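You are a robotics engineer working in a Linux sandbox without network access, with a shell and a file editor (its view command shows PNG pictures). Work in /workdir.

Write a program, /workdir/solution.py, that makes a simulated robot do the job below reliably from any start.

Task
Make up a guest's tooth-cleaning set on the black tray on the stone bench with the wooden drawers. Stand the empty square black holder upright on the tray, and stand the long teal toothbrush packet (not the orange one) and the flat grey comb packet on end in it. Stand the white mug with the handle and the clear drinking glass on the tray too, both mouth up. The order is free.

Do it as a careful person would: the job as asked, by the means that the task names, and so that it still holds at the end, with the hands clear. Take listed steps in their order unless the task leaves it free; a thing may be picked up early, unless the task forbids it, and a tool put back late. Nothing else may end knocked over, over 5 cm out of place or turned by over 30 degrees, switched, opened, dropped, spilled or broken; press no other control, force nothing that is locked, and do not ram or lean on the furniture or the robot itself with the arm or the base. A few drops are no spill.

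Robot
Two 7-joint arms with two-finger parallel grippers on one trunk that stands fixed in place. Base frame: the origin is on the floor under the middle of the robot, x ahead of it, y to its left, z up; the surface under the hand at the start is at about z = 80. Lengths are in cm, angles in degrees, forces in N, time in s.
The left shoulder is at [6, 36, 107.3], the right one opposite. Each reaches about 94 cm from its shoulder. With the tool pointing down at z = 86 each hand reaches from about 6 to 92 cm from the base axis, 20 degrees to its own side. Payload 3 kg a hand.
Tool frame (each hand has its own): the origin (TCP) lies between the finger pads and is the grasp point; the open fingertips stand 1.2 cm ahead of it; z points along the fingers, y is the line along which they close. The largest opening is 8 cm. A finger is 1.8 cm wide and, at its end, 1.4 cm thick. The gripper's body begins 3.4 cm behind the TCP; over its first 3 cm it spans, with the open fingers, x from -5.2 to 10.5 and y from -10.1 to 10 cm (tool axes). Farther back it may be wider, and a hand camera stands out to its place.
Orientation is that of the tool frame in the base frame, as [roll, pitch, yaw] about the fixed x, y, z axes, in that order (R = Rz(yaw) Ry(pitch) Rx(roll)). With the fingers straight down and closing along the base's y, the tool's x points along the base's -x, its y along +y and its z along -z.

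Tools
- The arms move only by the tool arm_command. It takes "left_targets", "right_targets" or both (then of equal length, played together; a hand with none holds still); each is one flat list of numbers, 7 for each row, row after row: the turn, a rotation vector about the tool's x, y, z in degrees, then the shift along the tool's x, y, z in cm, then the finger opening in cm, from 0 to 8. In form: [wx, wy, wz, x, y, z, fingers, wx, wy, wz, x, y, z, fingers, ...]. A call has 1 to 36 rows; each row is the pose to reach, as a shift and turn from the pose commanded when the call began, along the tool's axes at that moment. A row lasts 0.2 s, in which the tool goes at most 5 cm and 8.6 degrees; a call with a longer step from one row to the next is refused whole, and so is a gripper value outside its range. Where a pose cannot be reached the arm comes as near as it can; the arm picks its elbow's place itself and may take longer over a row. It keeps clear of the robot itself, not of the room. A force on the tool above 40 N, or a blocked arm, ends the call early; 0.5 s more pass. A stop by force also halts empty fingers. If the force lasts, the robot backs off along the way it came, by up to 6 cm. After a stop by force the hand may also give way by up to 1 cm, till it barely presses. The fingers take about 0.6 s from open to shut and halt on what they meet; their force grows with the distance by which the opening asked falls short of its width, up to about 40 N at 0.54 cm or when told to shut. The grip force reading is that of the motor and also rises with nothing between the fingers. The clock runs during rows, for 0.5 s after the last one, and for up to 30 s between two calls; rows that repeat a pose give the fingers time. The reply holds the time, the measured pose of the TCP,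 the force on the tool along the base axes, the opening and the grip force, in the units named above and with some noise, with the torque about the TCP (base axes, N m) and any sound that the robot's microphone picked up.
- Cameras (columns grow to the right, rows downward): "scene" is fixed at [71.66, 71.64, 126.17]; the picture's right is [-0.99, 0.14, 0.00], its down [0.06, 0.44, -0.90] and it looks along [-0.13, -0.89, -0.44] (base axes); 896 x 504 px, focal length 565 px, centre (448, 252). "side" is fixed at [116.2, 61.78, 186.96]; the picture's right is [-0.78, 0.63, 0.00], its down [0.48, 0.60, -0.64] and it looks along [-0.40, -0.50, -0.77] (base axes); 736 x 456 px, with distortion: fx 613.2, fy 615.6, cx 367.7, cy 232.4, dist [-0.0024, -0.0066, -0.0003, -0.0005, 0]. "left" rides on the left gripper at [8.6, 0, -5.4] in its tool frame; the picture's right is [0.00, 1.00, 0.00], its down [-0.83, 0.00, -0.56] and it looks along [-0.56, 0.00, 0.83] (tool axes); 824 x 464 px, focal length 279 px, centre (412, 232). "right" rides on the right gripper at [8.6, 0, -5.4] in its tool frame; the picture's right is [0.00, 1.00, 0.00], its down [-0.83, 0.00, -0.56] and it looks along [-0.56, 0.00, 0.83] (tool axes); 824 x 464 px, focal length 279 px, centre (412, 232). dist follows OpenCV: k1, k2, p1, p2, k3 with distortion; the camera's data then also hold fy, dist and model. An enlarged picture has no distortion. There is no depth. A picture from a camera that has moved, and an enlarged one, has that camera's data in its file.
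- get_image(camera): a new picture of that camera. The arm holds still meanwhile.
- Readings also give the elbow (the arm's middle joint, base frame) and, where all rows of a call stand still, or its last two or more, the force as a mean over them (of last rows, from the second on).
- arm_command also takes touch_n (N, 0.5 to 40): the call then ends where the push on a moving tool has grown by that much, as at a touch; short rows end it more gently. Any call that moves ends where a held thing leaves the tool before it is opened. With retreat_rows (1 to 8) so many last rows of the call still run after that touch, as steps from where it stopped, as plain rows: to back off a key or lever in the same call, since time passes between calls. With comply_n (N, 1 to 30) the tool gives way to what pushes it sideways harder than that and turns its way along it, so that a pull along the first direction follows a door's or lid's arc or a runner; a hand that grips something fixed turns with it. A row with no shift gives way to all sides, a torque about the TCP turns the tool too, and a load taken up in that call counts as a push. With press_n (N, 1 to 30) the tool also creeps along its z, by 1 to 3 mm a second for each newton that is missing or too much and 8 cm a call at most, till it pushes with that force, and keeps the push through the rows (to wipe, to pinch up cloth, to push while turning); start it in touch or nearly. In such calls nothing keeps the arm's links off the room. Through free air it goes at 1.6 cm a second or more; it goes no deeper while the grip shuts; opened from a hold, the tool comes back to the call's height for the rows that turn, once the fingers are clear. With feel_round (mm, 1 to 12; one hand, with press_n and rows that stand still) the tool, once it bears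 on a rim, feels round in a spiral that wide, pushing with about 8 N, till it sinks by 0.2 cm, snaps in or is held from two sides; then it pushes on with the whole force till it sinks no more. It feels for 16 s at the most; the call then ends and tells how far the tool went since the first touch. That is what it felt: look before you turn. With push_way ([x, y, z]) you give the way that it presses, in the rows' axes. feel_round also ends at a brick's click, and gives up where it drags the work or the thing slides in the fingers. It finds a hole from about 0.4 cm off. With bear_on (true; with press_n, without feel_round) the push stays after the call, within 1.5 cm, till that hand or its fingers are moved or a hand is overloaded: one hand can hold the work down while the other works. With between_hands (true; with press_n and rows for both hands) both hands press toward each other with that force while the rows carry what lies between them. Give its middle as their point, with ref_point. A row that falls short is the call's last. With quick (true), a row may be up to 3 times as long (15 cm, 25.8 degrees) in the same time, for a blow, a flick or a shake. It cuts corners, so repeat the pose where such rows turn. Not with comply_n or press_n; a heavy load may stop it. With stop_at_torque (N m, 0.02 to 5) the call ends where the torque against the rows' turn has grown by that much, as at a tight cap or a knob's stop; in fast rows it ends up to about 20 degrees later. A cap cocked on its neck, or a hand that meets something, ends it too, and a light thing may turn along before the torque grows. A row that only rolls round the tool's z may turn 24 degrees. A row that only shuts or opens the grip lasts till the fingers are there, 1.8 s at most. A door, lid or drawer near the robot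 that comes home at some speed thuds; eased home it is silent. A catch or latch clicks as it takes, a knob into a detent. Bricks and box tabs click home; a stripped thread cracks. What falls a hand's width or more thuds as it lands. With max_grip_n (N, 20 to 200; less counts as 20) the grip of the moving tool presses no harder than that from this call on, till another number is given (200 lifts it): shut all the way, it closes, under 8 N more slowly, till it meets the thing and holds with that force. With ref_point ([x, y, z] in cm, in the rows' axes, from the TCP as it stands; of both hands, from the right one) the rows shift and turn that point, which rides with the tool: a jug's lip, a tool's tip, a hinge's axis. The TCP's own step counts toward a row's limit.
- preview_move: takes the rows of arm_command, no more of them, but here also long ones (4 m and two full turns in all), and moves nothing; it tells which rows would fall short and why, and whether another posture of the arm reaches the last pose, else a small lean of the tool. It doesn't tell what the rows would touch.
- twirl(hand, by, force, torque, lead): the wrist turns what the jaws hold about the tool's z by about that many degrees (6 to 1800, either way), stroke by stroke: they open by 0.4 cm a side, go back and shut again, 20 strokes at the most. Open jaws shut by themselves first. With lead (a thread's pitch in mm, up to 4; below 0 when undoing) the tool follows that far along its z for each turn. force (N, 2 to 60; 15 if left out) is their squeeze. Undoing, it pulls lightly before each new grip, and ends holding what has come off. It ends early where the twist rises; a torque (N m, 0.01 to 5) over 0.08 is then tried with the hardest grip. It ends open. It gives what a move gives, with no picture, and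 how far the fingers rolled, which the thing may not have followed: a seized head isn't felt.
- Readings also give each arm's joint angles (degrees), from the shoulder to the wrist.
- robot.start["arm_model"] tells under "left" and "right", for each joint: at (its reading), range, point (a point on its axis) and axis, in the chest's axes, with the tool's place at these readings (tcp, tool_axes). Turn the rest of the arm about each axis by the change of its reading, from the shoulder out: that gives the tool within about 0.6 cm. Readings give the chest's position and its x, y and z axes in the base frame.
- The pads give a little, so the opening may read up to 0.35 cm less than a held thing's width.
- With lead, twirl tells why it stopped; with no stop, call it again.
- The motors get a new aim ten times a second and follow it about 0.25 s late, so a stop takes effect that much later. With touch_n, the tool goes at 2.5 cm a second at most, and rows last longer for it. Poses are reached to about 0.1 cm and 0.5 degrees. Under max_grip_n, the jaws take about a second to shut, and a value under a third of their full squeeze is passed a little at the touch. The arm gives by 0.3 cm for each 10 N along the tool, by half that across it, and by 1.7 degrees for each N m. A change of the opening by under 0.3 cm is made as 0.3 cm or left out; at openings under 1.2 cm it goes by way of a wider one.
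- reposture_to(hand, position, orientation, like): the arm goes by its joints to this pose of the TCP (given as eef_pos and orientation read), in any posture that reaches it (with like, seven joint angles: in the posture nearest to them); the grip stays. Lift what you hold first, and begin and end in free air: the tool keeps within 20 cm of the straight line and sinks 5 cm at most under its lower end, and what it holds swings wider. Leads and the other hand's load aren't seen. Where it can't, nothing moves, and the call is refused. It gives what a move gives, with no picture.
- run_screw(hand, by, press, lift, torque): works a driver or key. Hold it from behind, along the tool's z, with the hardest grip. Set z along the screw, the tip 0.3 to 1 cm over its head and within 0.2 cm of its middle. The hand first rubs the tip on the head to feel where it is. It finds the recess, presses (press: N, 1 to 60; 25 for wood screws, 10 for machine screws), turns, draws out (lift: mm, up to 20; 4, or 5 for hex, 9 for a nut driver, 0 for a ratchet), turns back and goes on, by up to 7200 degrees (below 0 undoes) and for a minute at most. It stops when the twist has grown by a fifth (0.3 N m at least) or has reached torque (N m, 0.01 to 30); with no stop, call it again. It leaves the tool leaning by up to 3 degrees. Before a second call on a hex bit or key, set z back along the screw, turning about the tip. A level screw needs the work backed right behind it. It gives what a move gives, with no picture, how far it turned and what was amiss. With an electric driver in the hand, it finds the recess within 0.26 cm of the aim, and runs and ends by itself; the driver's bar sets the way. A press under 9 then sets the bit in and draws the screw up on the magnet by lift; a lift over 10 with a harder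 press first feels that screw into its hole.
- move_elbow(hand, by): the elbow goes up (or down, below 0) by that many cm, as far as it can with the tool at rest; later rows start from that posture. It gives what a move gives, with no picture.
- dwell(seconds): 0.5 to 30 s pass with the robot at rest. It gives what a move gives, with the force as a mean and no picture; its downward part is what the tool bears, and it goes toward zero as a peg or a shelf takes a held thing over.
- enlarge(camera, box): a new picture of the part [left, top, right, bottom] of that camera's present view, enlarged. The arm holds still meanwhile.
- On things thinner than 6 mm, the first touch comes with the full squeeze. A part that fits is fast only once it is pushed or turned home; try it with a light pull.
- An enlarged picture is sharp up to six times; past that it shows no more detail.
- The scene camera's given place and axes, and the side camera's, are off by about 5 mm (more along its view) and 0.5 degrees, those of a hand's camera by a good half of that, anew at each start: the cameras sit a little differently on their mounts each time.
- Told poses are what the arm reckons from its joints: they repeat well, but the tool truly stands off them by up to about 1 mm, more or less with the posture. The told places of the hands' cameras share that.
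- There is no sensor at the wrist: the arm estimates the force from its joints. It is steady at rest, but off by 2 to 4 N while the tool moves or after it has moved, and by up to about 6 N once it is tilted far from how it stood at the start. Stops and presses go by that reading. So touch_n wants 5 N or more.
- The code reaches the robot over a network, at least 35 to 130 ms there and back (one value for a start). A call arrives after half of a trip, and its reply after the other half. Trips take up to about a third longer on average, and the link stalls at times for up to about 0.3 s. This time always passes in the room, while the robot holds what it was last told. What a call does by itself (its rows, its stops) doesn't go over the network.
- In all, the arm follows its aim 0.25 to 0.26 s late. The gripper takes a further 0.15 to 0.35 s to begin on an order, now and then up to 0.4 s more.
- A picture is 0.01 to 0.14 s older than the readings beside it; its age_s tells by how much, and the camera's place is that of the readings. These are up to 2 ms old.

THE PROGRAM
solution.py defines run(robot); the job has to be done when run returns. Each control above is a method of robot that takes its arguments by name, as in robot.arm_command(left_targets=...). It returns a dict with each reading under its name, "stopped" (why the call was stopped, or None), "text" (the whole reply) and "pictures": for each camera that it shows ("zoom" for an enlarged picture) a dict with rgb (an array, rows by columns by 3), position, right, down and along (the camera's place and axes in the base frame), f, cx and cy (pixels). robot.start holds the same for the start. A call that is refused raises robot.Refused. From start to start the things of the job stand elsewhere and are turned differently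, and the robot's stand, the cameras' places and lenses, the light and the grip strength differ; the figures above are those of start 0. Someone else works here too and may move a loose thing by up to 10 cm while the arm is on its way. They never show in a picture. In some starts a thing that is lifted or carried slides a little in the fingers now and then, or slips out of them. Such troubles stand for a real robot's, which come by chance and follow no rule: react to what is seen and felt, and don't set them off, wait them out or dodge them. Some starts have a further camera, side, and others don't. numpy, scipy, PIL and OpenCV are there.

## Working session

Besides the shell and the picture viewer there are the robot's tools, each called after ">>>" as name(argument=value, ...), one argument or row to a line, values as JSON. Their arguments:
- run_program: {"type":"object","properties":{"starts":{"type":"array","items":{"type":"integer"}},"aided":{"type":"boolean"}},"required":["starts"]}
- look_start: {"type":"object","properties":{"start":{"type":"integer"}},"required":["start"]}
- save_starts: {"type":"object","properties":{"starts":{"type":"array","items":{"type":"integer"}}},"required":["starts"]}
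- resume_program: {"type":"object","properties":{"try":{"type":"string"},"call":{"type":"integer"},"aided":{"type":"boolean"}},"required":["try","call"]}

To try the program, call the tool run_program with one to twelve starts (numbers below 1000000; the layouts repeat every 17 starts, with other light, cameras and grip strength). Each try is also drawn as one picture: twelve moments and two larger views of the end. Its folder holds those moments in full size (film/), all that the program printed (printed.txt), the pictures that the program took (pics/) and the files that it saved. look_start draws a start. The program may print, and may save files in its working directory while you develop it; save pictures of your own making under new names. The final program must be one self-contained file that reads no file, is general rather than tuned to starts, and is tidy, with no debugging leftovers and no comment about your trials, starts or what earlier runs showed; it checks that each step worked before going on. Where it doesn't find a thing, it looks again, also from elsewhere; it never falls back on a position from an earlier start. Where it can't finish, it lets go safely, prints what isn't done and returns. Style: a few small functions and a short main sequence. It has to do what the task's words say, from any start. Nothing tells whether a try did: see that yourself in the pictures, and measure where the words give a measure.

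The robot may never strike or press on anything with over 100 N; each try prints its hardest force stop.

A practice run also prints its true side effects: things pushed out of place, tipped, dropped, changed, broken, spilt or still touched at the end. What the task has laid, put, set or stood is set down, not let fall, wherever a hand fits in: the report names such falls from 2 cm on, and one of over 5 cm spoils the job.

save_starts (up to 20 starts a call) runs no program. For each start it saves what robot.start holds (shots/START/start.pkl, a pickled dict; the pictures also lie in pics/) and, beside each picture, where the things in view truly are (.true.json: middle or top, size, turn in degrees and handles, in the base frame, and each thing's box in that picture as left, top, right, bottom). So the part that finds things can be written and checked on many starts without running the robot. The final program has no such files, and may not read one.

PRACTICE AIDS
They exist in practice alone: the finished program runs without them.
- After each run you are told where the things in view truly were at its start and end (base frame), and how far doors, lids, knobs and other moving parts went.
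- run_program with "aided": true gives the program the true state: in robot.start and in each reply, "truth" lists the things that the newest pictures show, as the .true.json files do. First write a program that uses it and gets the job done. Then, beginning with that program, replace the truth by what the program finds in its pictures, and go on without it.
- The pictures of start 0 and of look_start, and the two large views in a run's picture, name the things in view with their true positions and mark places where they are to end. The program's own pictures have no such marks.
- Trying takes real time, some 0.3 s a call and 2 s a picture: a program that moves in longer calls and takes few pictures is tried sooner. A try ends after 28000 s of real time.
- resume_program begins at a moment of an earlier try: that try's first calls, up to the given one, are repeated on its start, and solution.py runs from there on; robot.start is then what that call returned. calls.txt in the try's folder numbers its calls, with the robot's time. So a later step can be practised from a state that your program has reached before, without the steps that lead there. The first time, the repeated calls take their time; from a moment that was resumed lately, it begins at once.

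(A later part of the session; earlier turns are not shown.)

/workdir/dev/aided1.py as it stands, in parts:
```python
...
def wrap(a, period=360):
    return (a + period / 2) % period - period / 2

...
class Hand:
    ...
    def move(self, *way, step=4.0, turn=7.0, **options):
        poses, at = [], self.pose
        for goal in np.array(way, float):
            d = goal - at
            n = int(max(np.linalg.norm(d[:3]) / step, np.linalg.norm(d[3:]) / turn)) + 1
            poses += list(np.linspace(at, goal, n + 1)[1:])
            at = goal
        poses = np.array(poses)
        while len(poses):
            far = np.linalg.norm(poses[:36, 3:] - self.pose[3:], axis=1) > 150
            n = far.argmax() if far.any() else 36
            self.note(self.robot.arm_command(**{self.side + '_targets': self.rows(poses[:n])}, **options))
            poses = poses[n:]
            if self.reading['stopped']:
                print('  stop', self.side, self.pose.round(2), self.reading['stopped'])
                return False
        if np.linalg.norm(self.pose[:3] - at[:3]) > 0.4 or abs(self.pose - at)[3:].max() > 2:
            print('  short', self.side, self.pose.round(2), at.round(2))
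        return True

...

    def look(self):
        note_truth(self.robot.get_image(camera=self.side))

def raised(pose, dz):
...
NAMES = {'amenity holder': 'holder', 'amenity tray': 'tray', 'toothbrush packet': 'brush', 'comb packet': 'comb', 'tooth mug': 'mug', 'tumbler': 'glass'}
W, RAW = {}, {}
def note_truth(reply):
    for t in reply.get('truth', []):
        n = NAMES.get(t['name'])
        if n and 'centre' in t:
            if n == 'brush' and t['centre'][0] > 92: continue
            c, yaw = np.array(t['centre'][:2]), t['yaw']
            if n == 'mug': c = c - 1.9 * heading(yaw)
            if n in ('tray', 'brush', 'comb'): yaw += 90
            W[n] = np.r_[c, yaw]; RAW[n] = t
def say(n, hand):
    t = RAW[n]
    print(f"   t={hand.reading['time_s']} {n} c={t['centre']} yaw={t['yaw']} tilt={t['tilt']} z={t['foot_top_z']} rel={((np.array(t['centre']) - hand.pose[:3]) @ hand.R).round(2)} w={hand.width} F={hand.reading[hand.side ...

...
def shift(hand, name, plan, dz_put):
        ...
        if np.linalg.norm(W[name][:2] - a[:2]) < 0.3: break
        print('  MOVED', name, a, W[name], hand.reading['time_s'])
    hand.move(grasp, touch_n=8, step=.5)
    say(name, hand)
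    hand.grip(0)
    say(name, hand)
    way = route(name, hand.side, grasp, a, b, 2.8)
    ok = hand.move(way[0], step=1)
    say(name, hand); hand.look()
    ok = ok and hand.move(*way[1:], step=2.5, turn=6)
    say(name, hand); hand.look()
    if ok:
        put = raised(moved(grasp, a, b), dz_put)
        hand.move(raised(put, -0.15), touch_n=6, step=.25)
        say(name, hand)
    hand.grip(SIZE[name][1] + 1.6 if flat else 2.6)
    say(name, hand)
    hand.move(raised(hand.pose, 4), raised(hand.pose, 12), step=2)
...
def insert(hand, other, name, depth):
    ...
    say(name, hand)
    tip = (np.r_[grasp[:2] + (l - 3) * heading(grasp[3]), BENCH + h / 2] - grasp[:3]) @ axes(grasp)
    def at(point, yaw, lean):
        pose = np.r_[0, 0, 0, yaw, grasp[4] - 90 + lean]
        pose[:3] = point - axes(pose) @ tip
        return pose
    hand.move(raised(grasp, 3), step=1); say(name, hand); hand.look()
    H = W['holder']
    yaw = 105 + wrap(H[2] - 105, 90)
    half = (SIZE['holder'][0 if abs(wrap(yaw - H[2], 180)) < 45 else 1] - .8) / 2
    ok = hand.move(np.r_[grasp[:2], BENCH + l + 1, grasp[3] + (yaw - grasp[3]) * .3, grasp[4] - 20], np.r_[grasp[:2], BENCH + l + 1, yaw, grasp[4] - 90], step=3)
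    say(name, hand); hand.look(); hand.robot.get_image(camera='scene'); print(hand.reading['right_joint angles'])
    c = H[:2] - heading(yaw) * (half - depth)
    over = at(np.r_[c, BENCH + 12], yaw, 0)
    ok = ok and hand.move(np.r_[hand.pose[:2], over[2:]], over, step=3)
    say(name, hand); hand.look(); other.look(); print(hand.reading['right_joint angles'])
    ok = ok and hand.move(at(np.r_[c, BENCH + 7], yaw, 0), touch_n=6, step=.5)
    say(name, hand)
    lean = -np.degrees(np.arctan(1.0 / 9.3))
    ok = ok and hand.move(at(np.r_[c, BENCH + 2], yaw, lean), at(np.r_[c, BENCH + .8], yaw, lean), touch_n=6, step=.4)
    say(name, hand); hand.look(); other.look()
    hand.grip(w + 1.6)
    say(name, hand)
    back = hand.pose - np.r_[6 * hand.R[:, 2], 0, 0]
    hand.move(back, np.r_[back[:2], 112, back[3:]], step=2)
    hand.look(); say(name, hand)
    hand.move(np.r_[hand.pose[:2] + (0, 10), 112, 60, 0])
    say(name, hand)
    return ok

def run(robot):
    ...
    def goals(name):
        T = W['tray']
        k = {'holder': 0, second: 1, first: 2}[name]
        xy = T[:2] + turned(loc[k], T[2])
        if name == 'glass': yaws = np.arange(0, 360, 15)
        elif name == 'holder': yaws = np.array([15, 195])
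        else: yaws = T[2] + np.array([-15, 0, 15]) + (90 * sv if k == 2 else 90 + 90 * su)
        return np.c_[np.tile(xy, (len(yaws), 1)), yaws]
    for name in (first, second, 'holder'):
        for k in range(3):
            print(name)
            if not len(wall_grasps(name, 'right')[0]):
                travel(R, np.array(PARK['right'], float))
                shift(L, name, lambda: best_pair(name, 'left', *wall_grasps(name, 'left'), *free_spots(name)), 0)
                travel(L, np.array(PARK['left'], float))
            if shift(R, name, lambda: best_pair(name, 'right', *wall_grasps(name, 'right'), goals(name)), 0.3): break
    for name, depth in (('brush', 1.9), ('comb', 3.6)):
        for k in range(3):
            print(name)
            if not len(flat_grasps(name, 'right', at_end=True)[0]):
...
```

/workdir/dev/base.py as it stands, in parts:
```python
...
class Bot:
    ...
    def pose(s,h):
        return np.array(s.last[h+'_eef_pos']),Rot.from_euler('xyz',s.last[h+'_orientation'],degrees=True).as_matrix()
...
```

View /workdir/runs/003_start3/film.png

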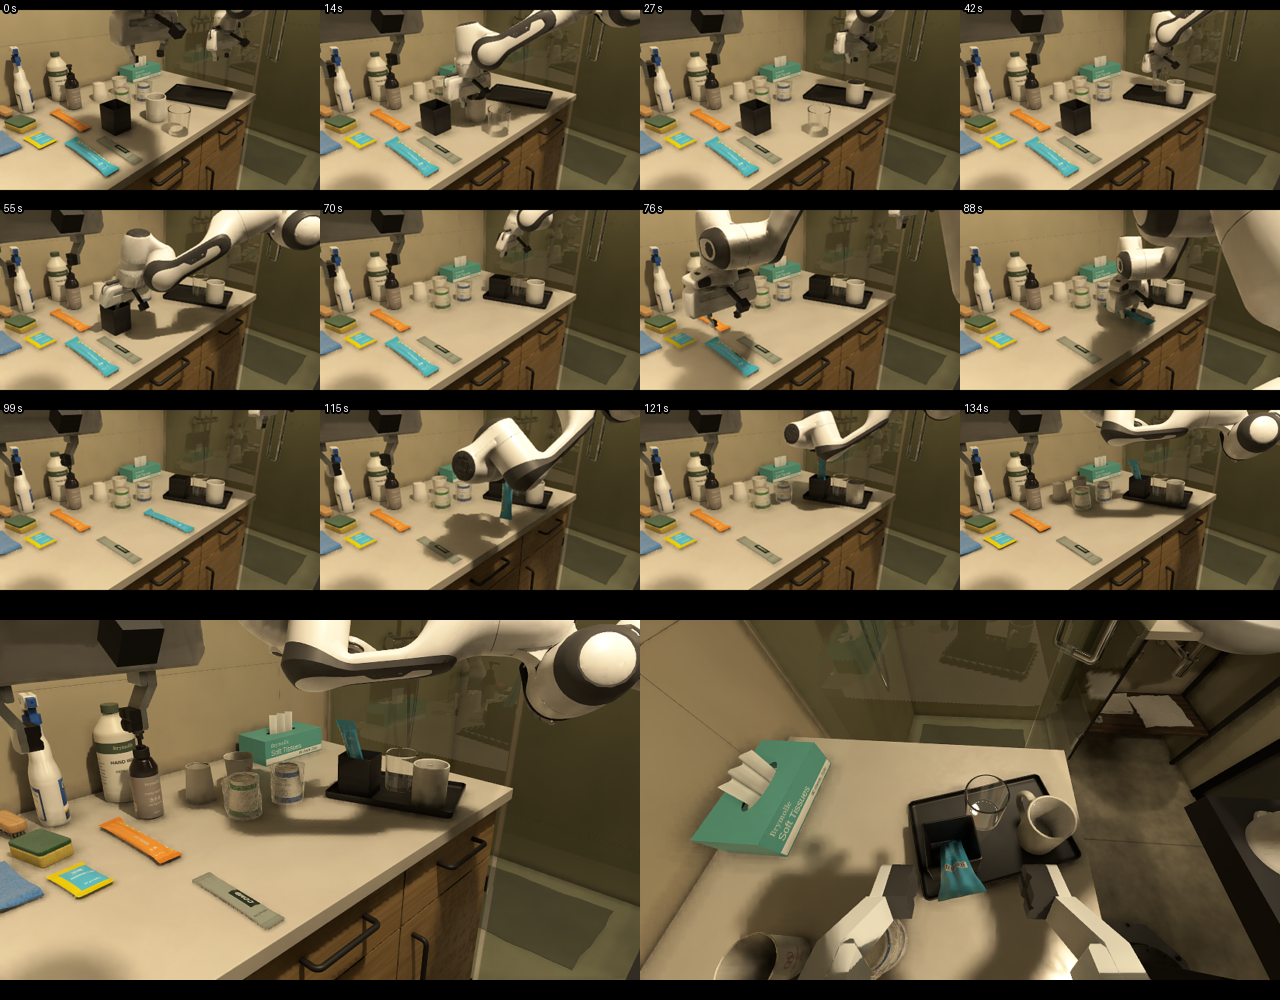

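```bash
cd /workdir; cat > dev/tile.py <<'E'
import sys,cv2,numpy as np,os
out=sys.argv[1]; cols=int(sys.argv[2]); fs=sys.argv[3:]
W=min(824,1980//cols); H=W*464//824
ims=[]
for f in fs:
    im=cv2.resize(cv2.imread(f),(W,H),interpolation=cv2.INTER_AREA)
    cv2.putText(im,os.path.basename(f)[:-4],(5,18),0,0.55,(0,0,255),2); ims.append(im)
while len(ims)%cols: ims.append(ims[0]*0)
cv2.imwrite(out,np.vstack([np.hstack(ims[i:i+cols]) for i in range(0,len(ims),cols)]))
E
cd runs/003_start3/pics; python3 /workdir/dev/tile.py /workdir/dev/m1.png 3 082_right.png 087_right.png 090_right.png 091_scene.png 093_right.png 094_left.png 098_right.png 099_left.png 103_right.png;  python3 /workdir/dev/tile.py /workdir/dev/m2.png 3 008_right.png 010_right.png 018_right.png 025_right.png 027_right.png 035_right.png 042_right.png 044_right.png 057_right.png
```

```text
(no output)
```

View /workdir/dev/m1.png

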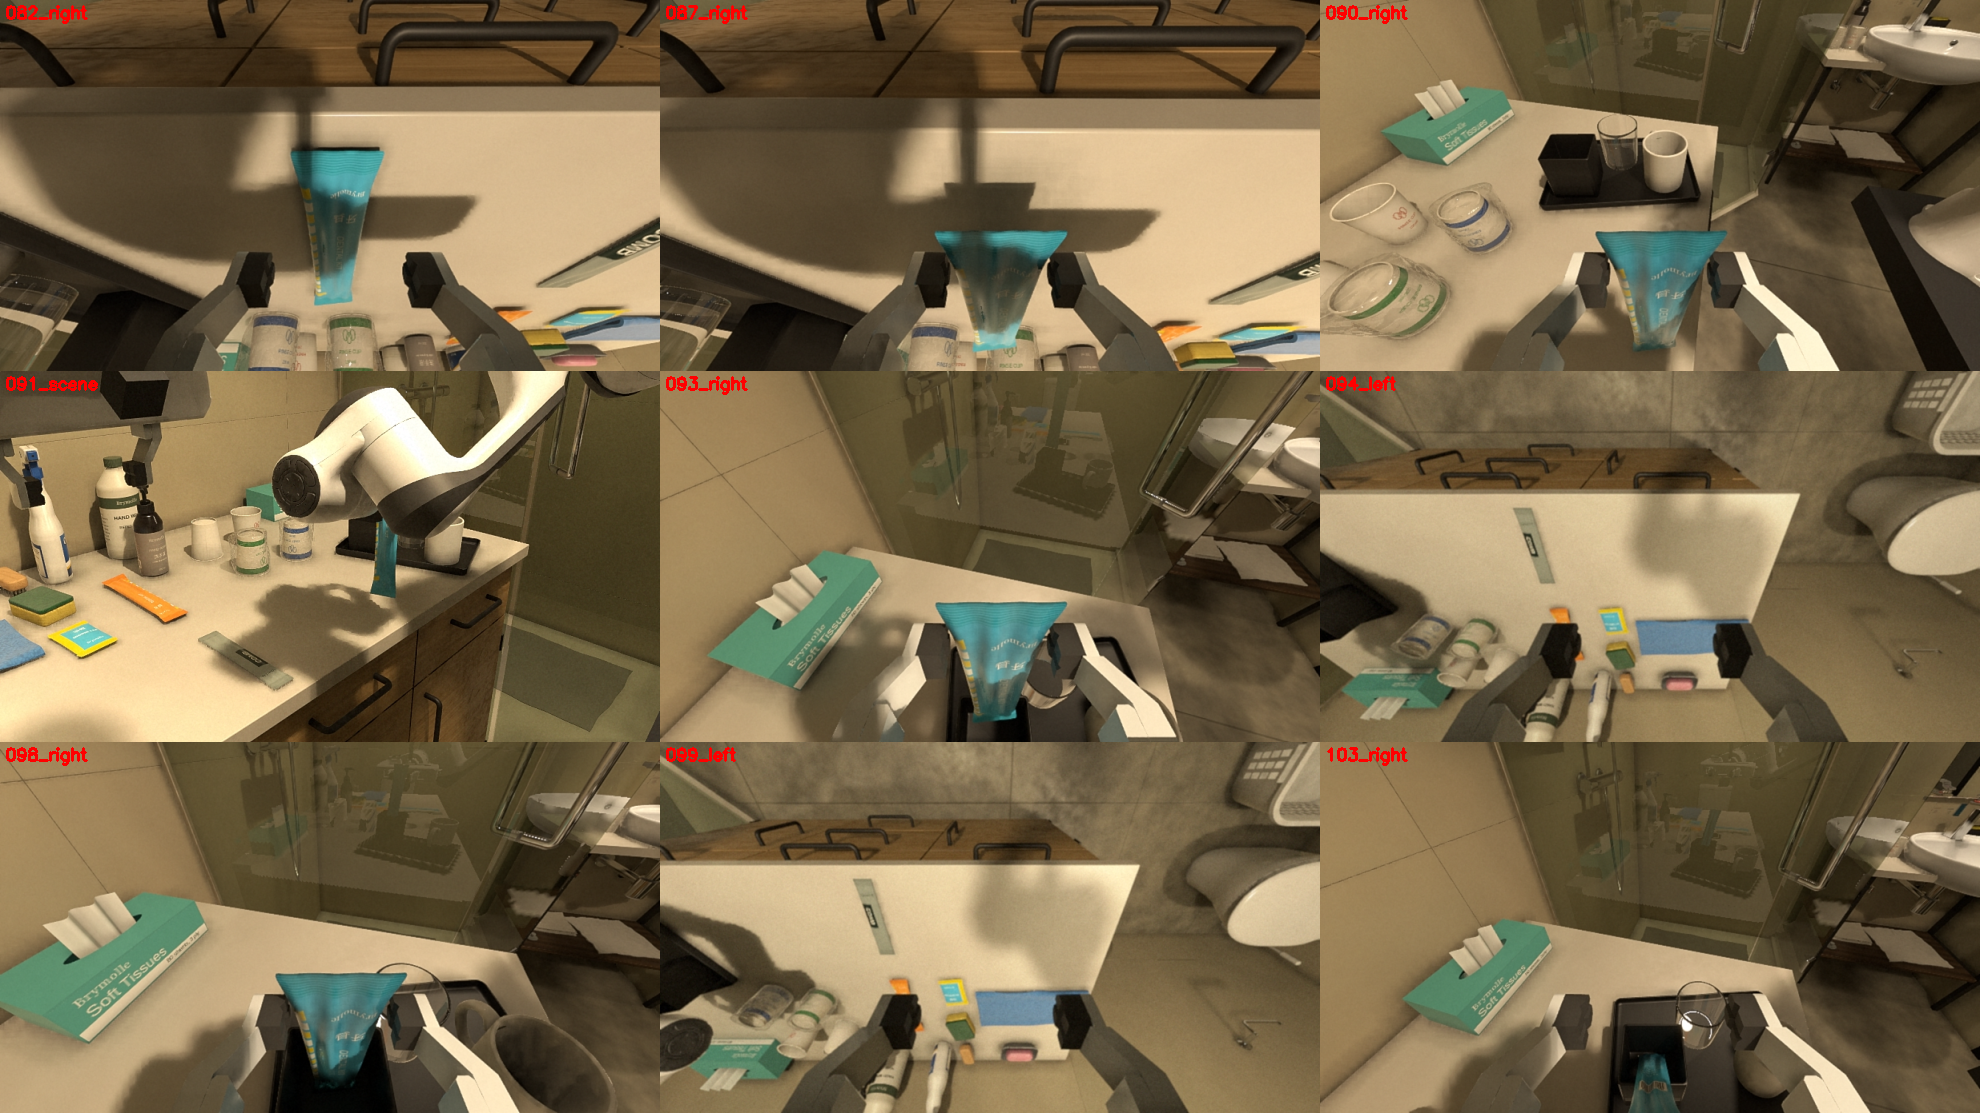

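View /workdir/dev/m2.png

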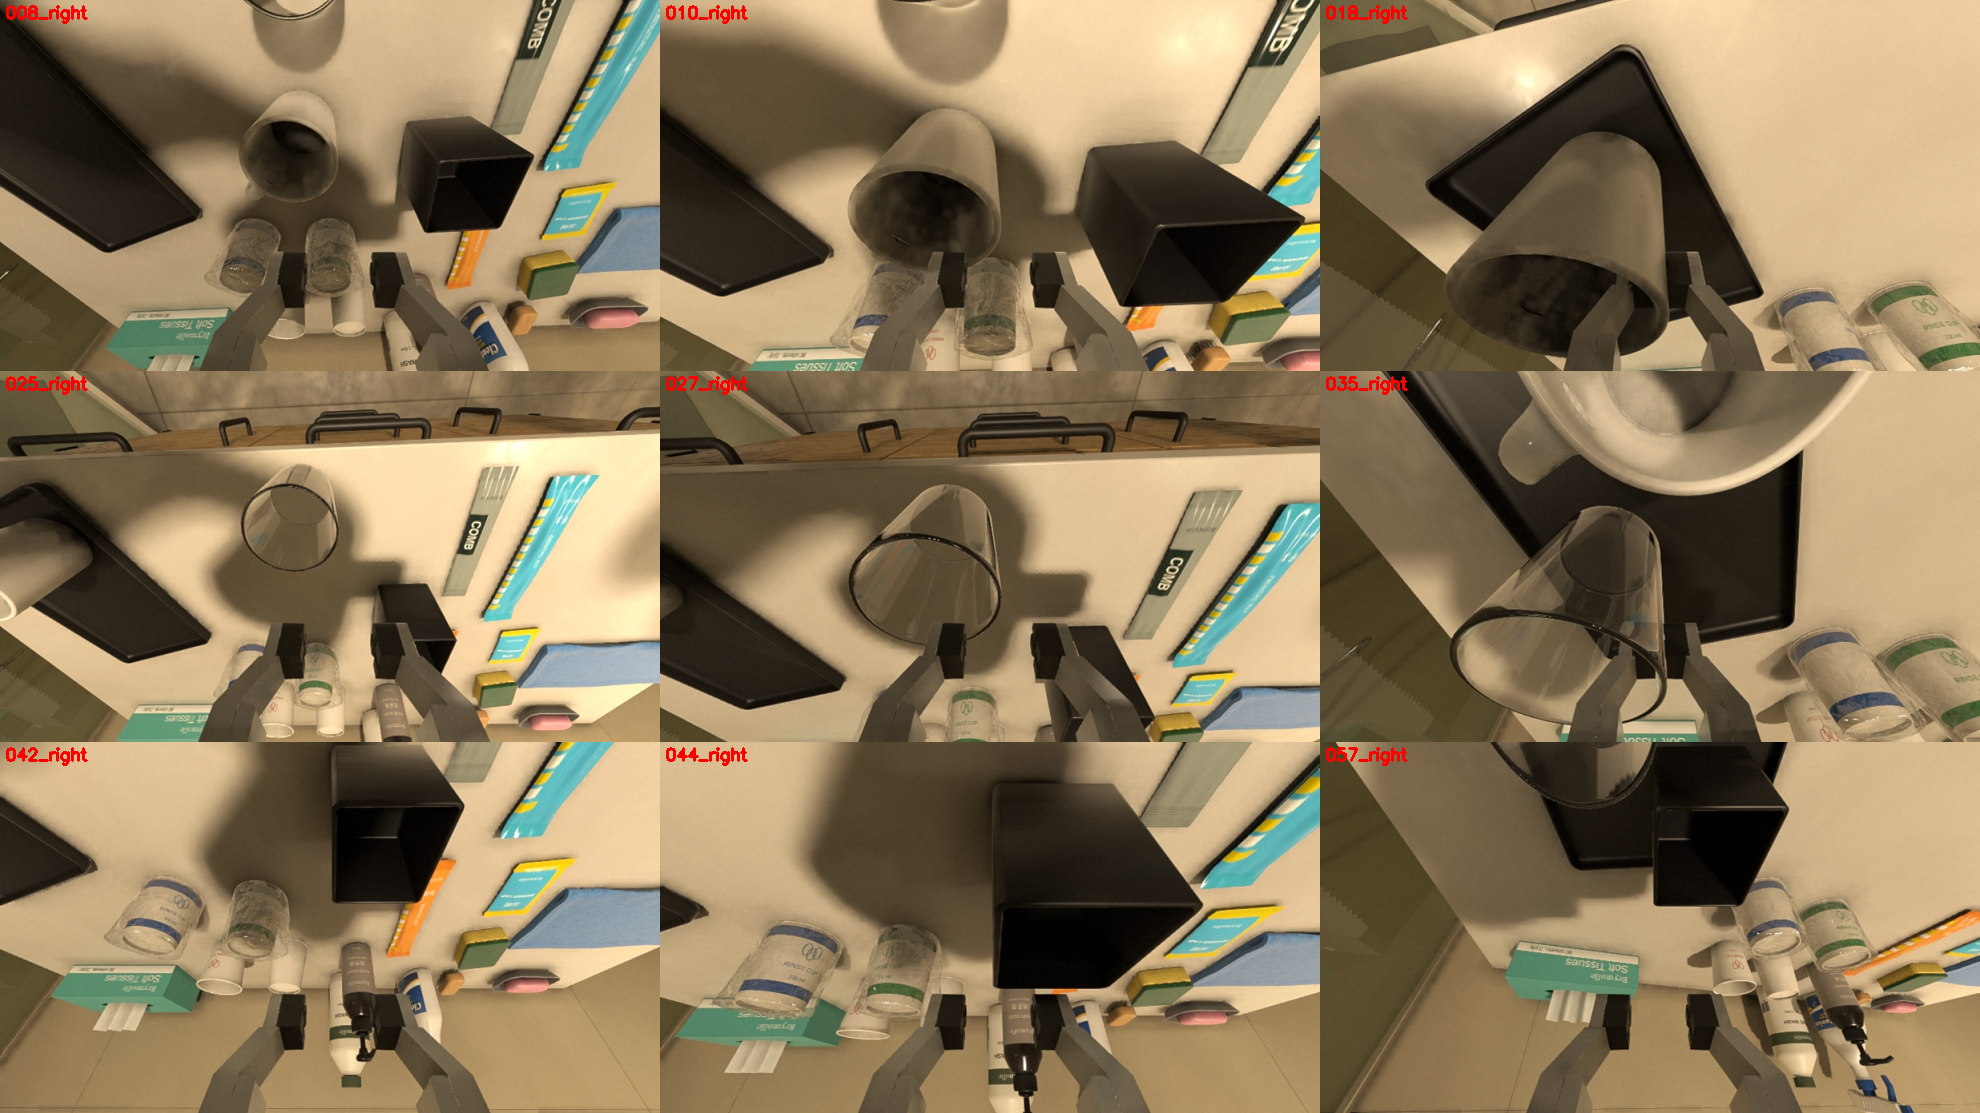

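```bash
cd /workdir; python3 - <<'E'
s=open('dev/aided1.py').read()
s=s.replace("""            poses = poses[n:]
            if self.reading['stopped']:""","""            if np.linalg.norm(self.pose[:3] - poses[:n][-1, :3]) > 0.8 and not self.reading['stopped']:
                print('  SHORT', self.side, self.pose.round(2), poses[:n][-1].round(1), [l for l in self.reading['text'].split(chr(10)) if not l.startswith(('left_', 'right_', 'chest'))])
                return False
            poses = poses[n:]
            if self.reading['stopped']:""")
s=s.replace("lean = -np.degrees(np.arctan(1.0 / 9.3))","lean = 6")
s=s.replace("hand.move(np.r_[hand.pose[:2] + (0, 10), 112, 60, 0])","hand.move(np.r_[58, -20, 112, 60, 0]); hand.move(np.r_[58, -20, 112, 0, -15]); hand.look()")
s=s.replace("hand.move(back, np.r_[back[:2], 112, back[3:]], step=2)","hand.move(back, np.r_[back[:2] - (3, 0), 109, back[3:]], step=2)")
s=s.replace("yaw = 105 + wrap(H[2] - 105, 90)","yaw = 125 + wrap(H[2] - 125, 90)")
s=s.replace("yaws = np.array([15, 195])","yaws = np.array([35, 125, 215, 305])")
s=s.replace("""    def look(self):
        note_truth(self.robot.get_image(camera=self.side))""","""    def look(self):
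        r = self.robot.get_image(camera=self.side)
        note_truth(r)""")
s=s.replace("""            W[n] = np.r_[c, yaw]; RAW[n] = t""","""            if n in W and np.linalg.norm(W[n][:2] - c) > 1.5 and n != ACTIVE[0]: print('  OTHER MOVED', n, W[n].round(1), c.round(1), yaw, t['tilt'], reply.get('time_s'))
            W[n] = np.r_[c, yaw]; RAW[n] = t""")
s=s.replace("W, RAW = {}, {}","W, RAW, ACTIVE = {}, {}, [None]")
s=s.replace("            print(name)\n","            print(name); ACTIVE[0] = name\n")
s=s.replace("    say(name, hand); hand.look()\n    ok = ok and hand.move(*way","    hand.look(); say(name, hand)\n    ok = ok and hand.move(*way")
s=s.replace("    say(name, hand); hand.look()\n    if ok:","    hand.look(); say(name, hand)\n    if ok:")
s=s.replace("hand.look(); other.look()","hand.look(); note_truth(hand.robot.get_image(camera='scene')); say(name, hand)")
open('dev/aided1.py','w').write(s)
E
cp dev/aided1.py solution.py
```

```text
(no output)
```

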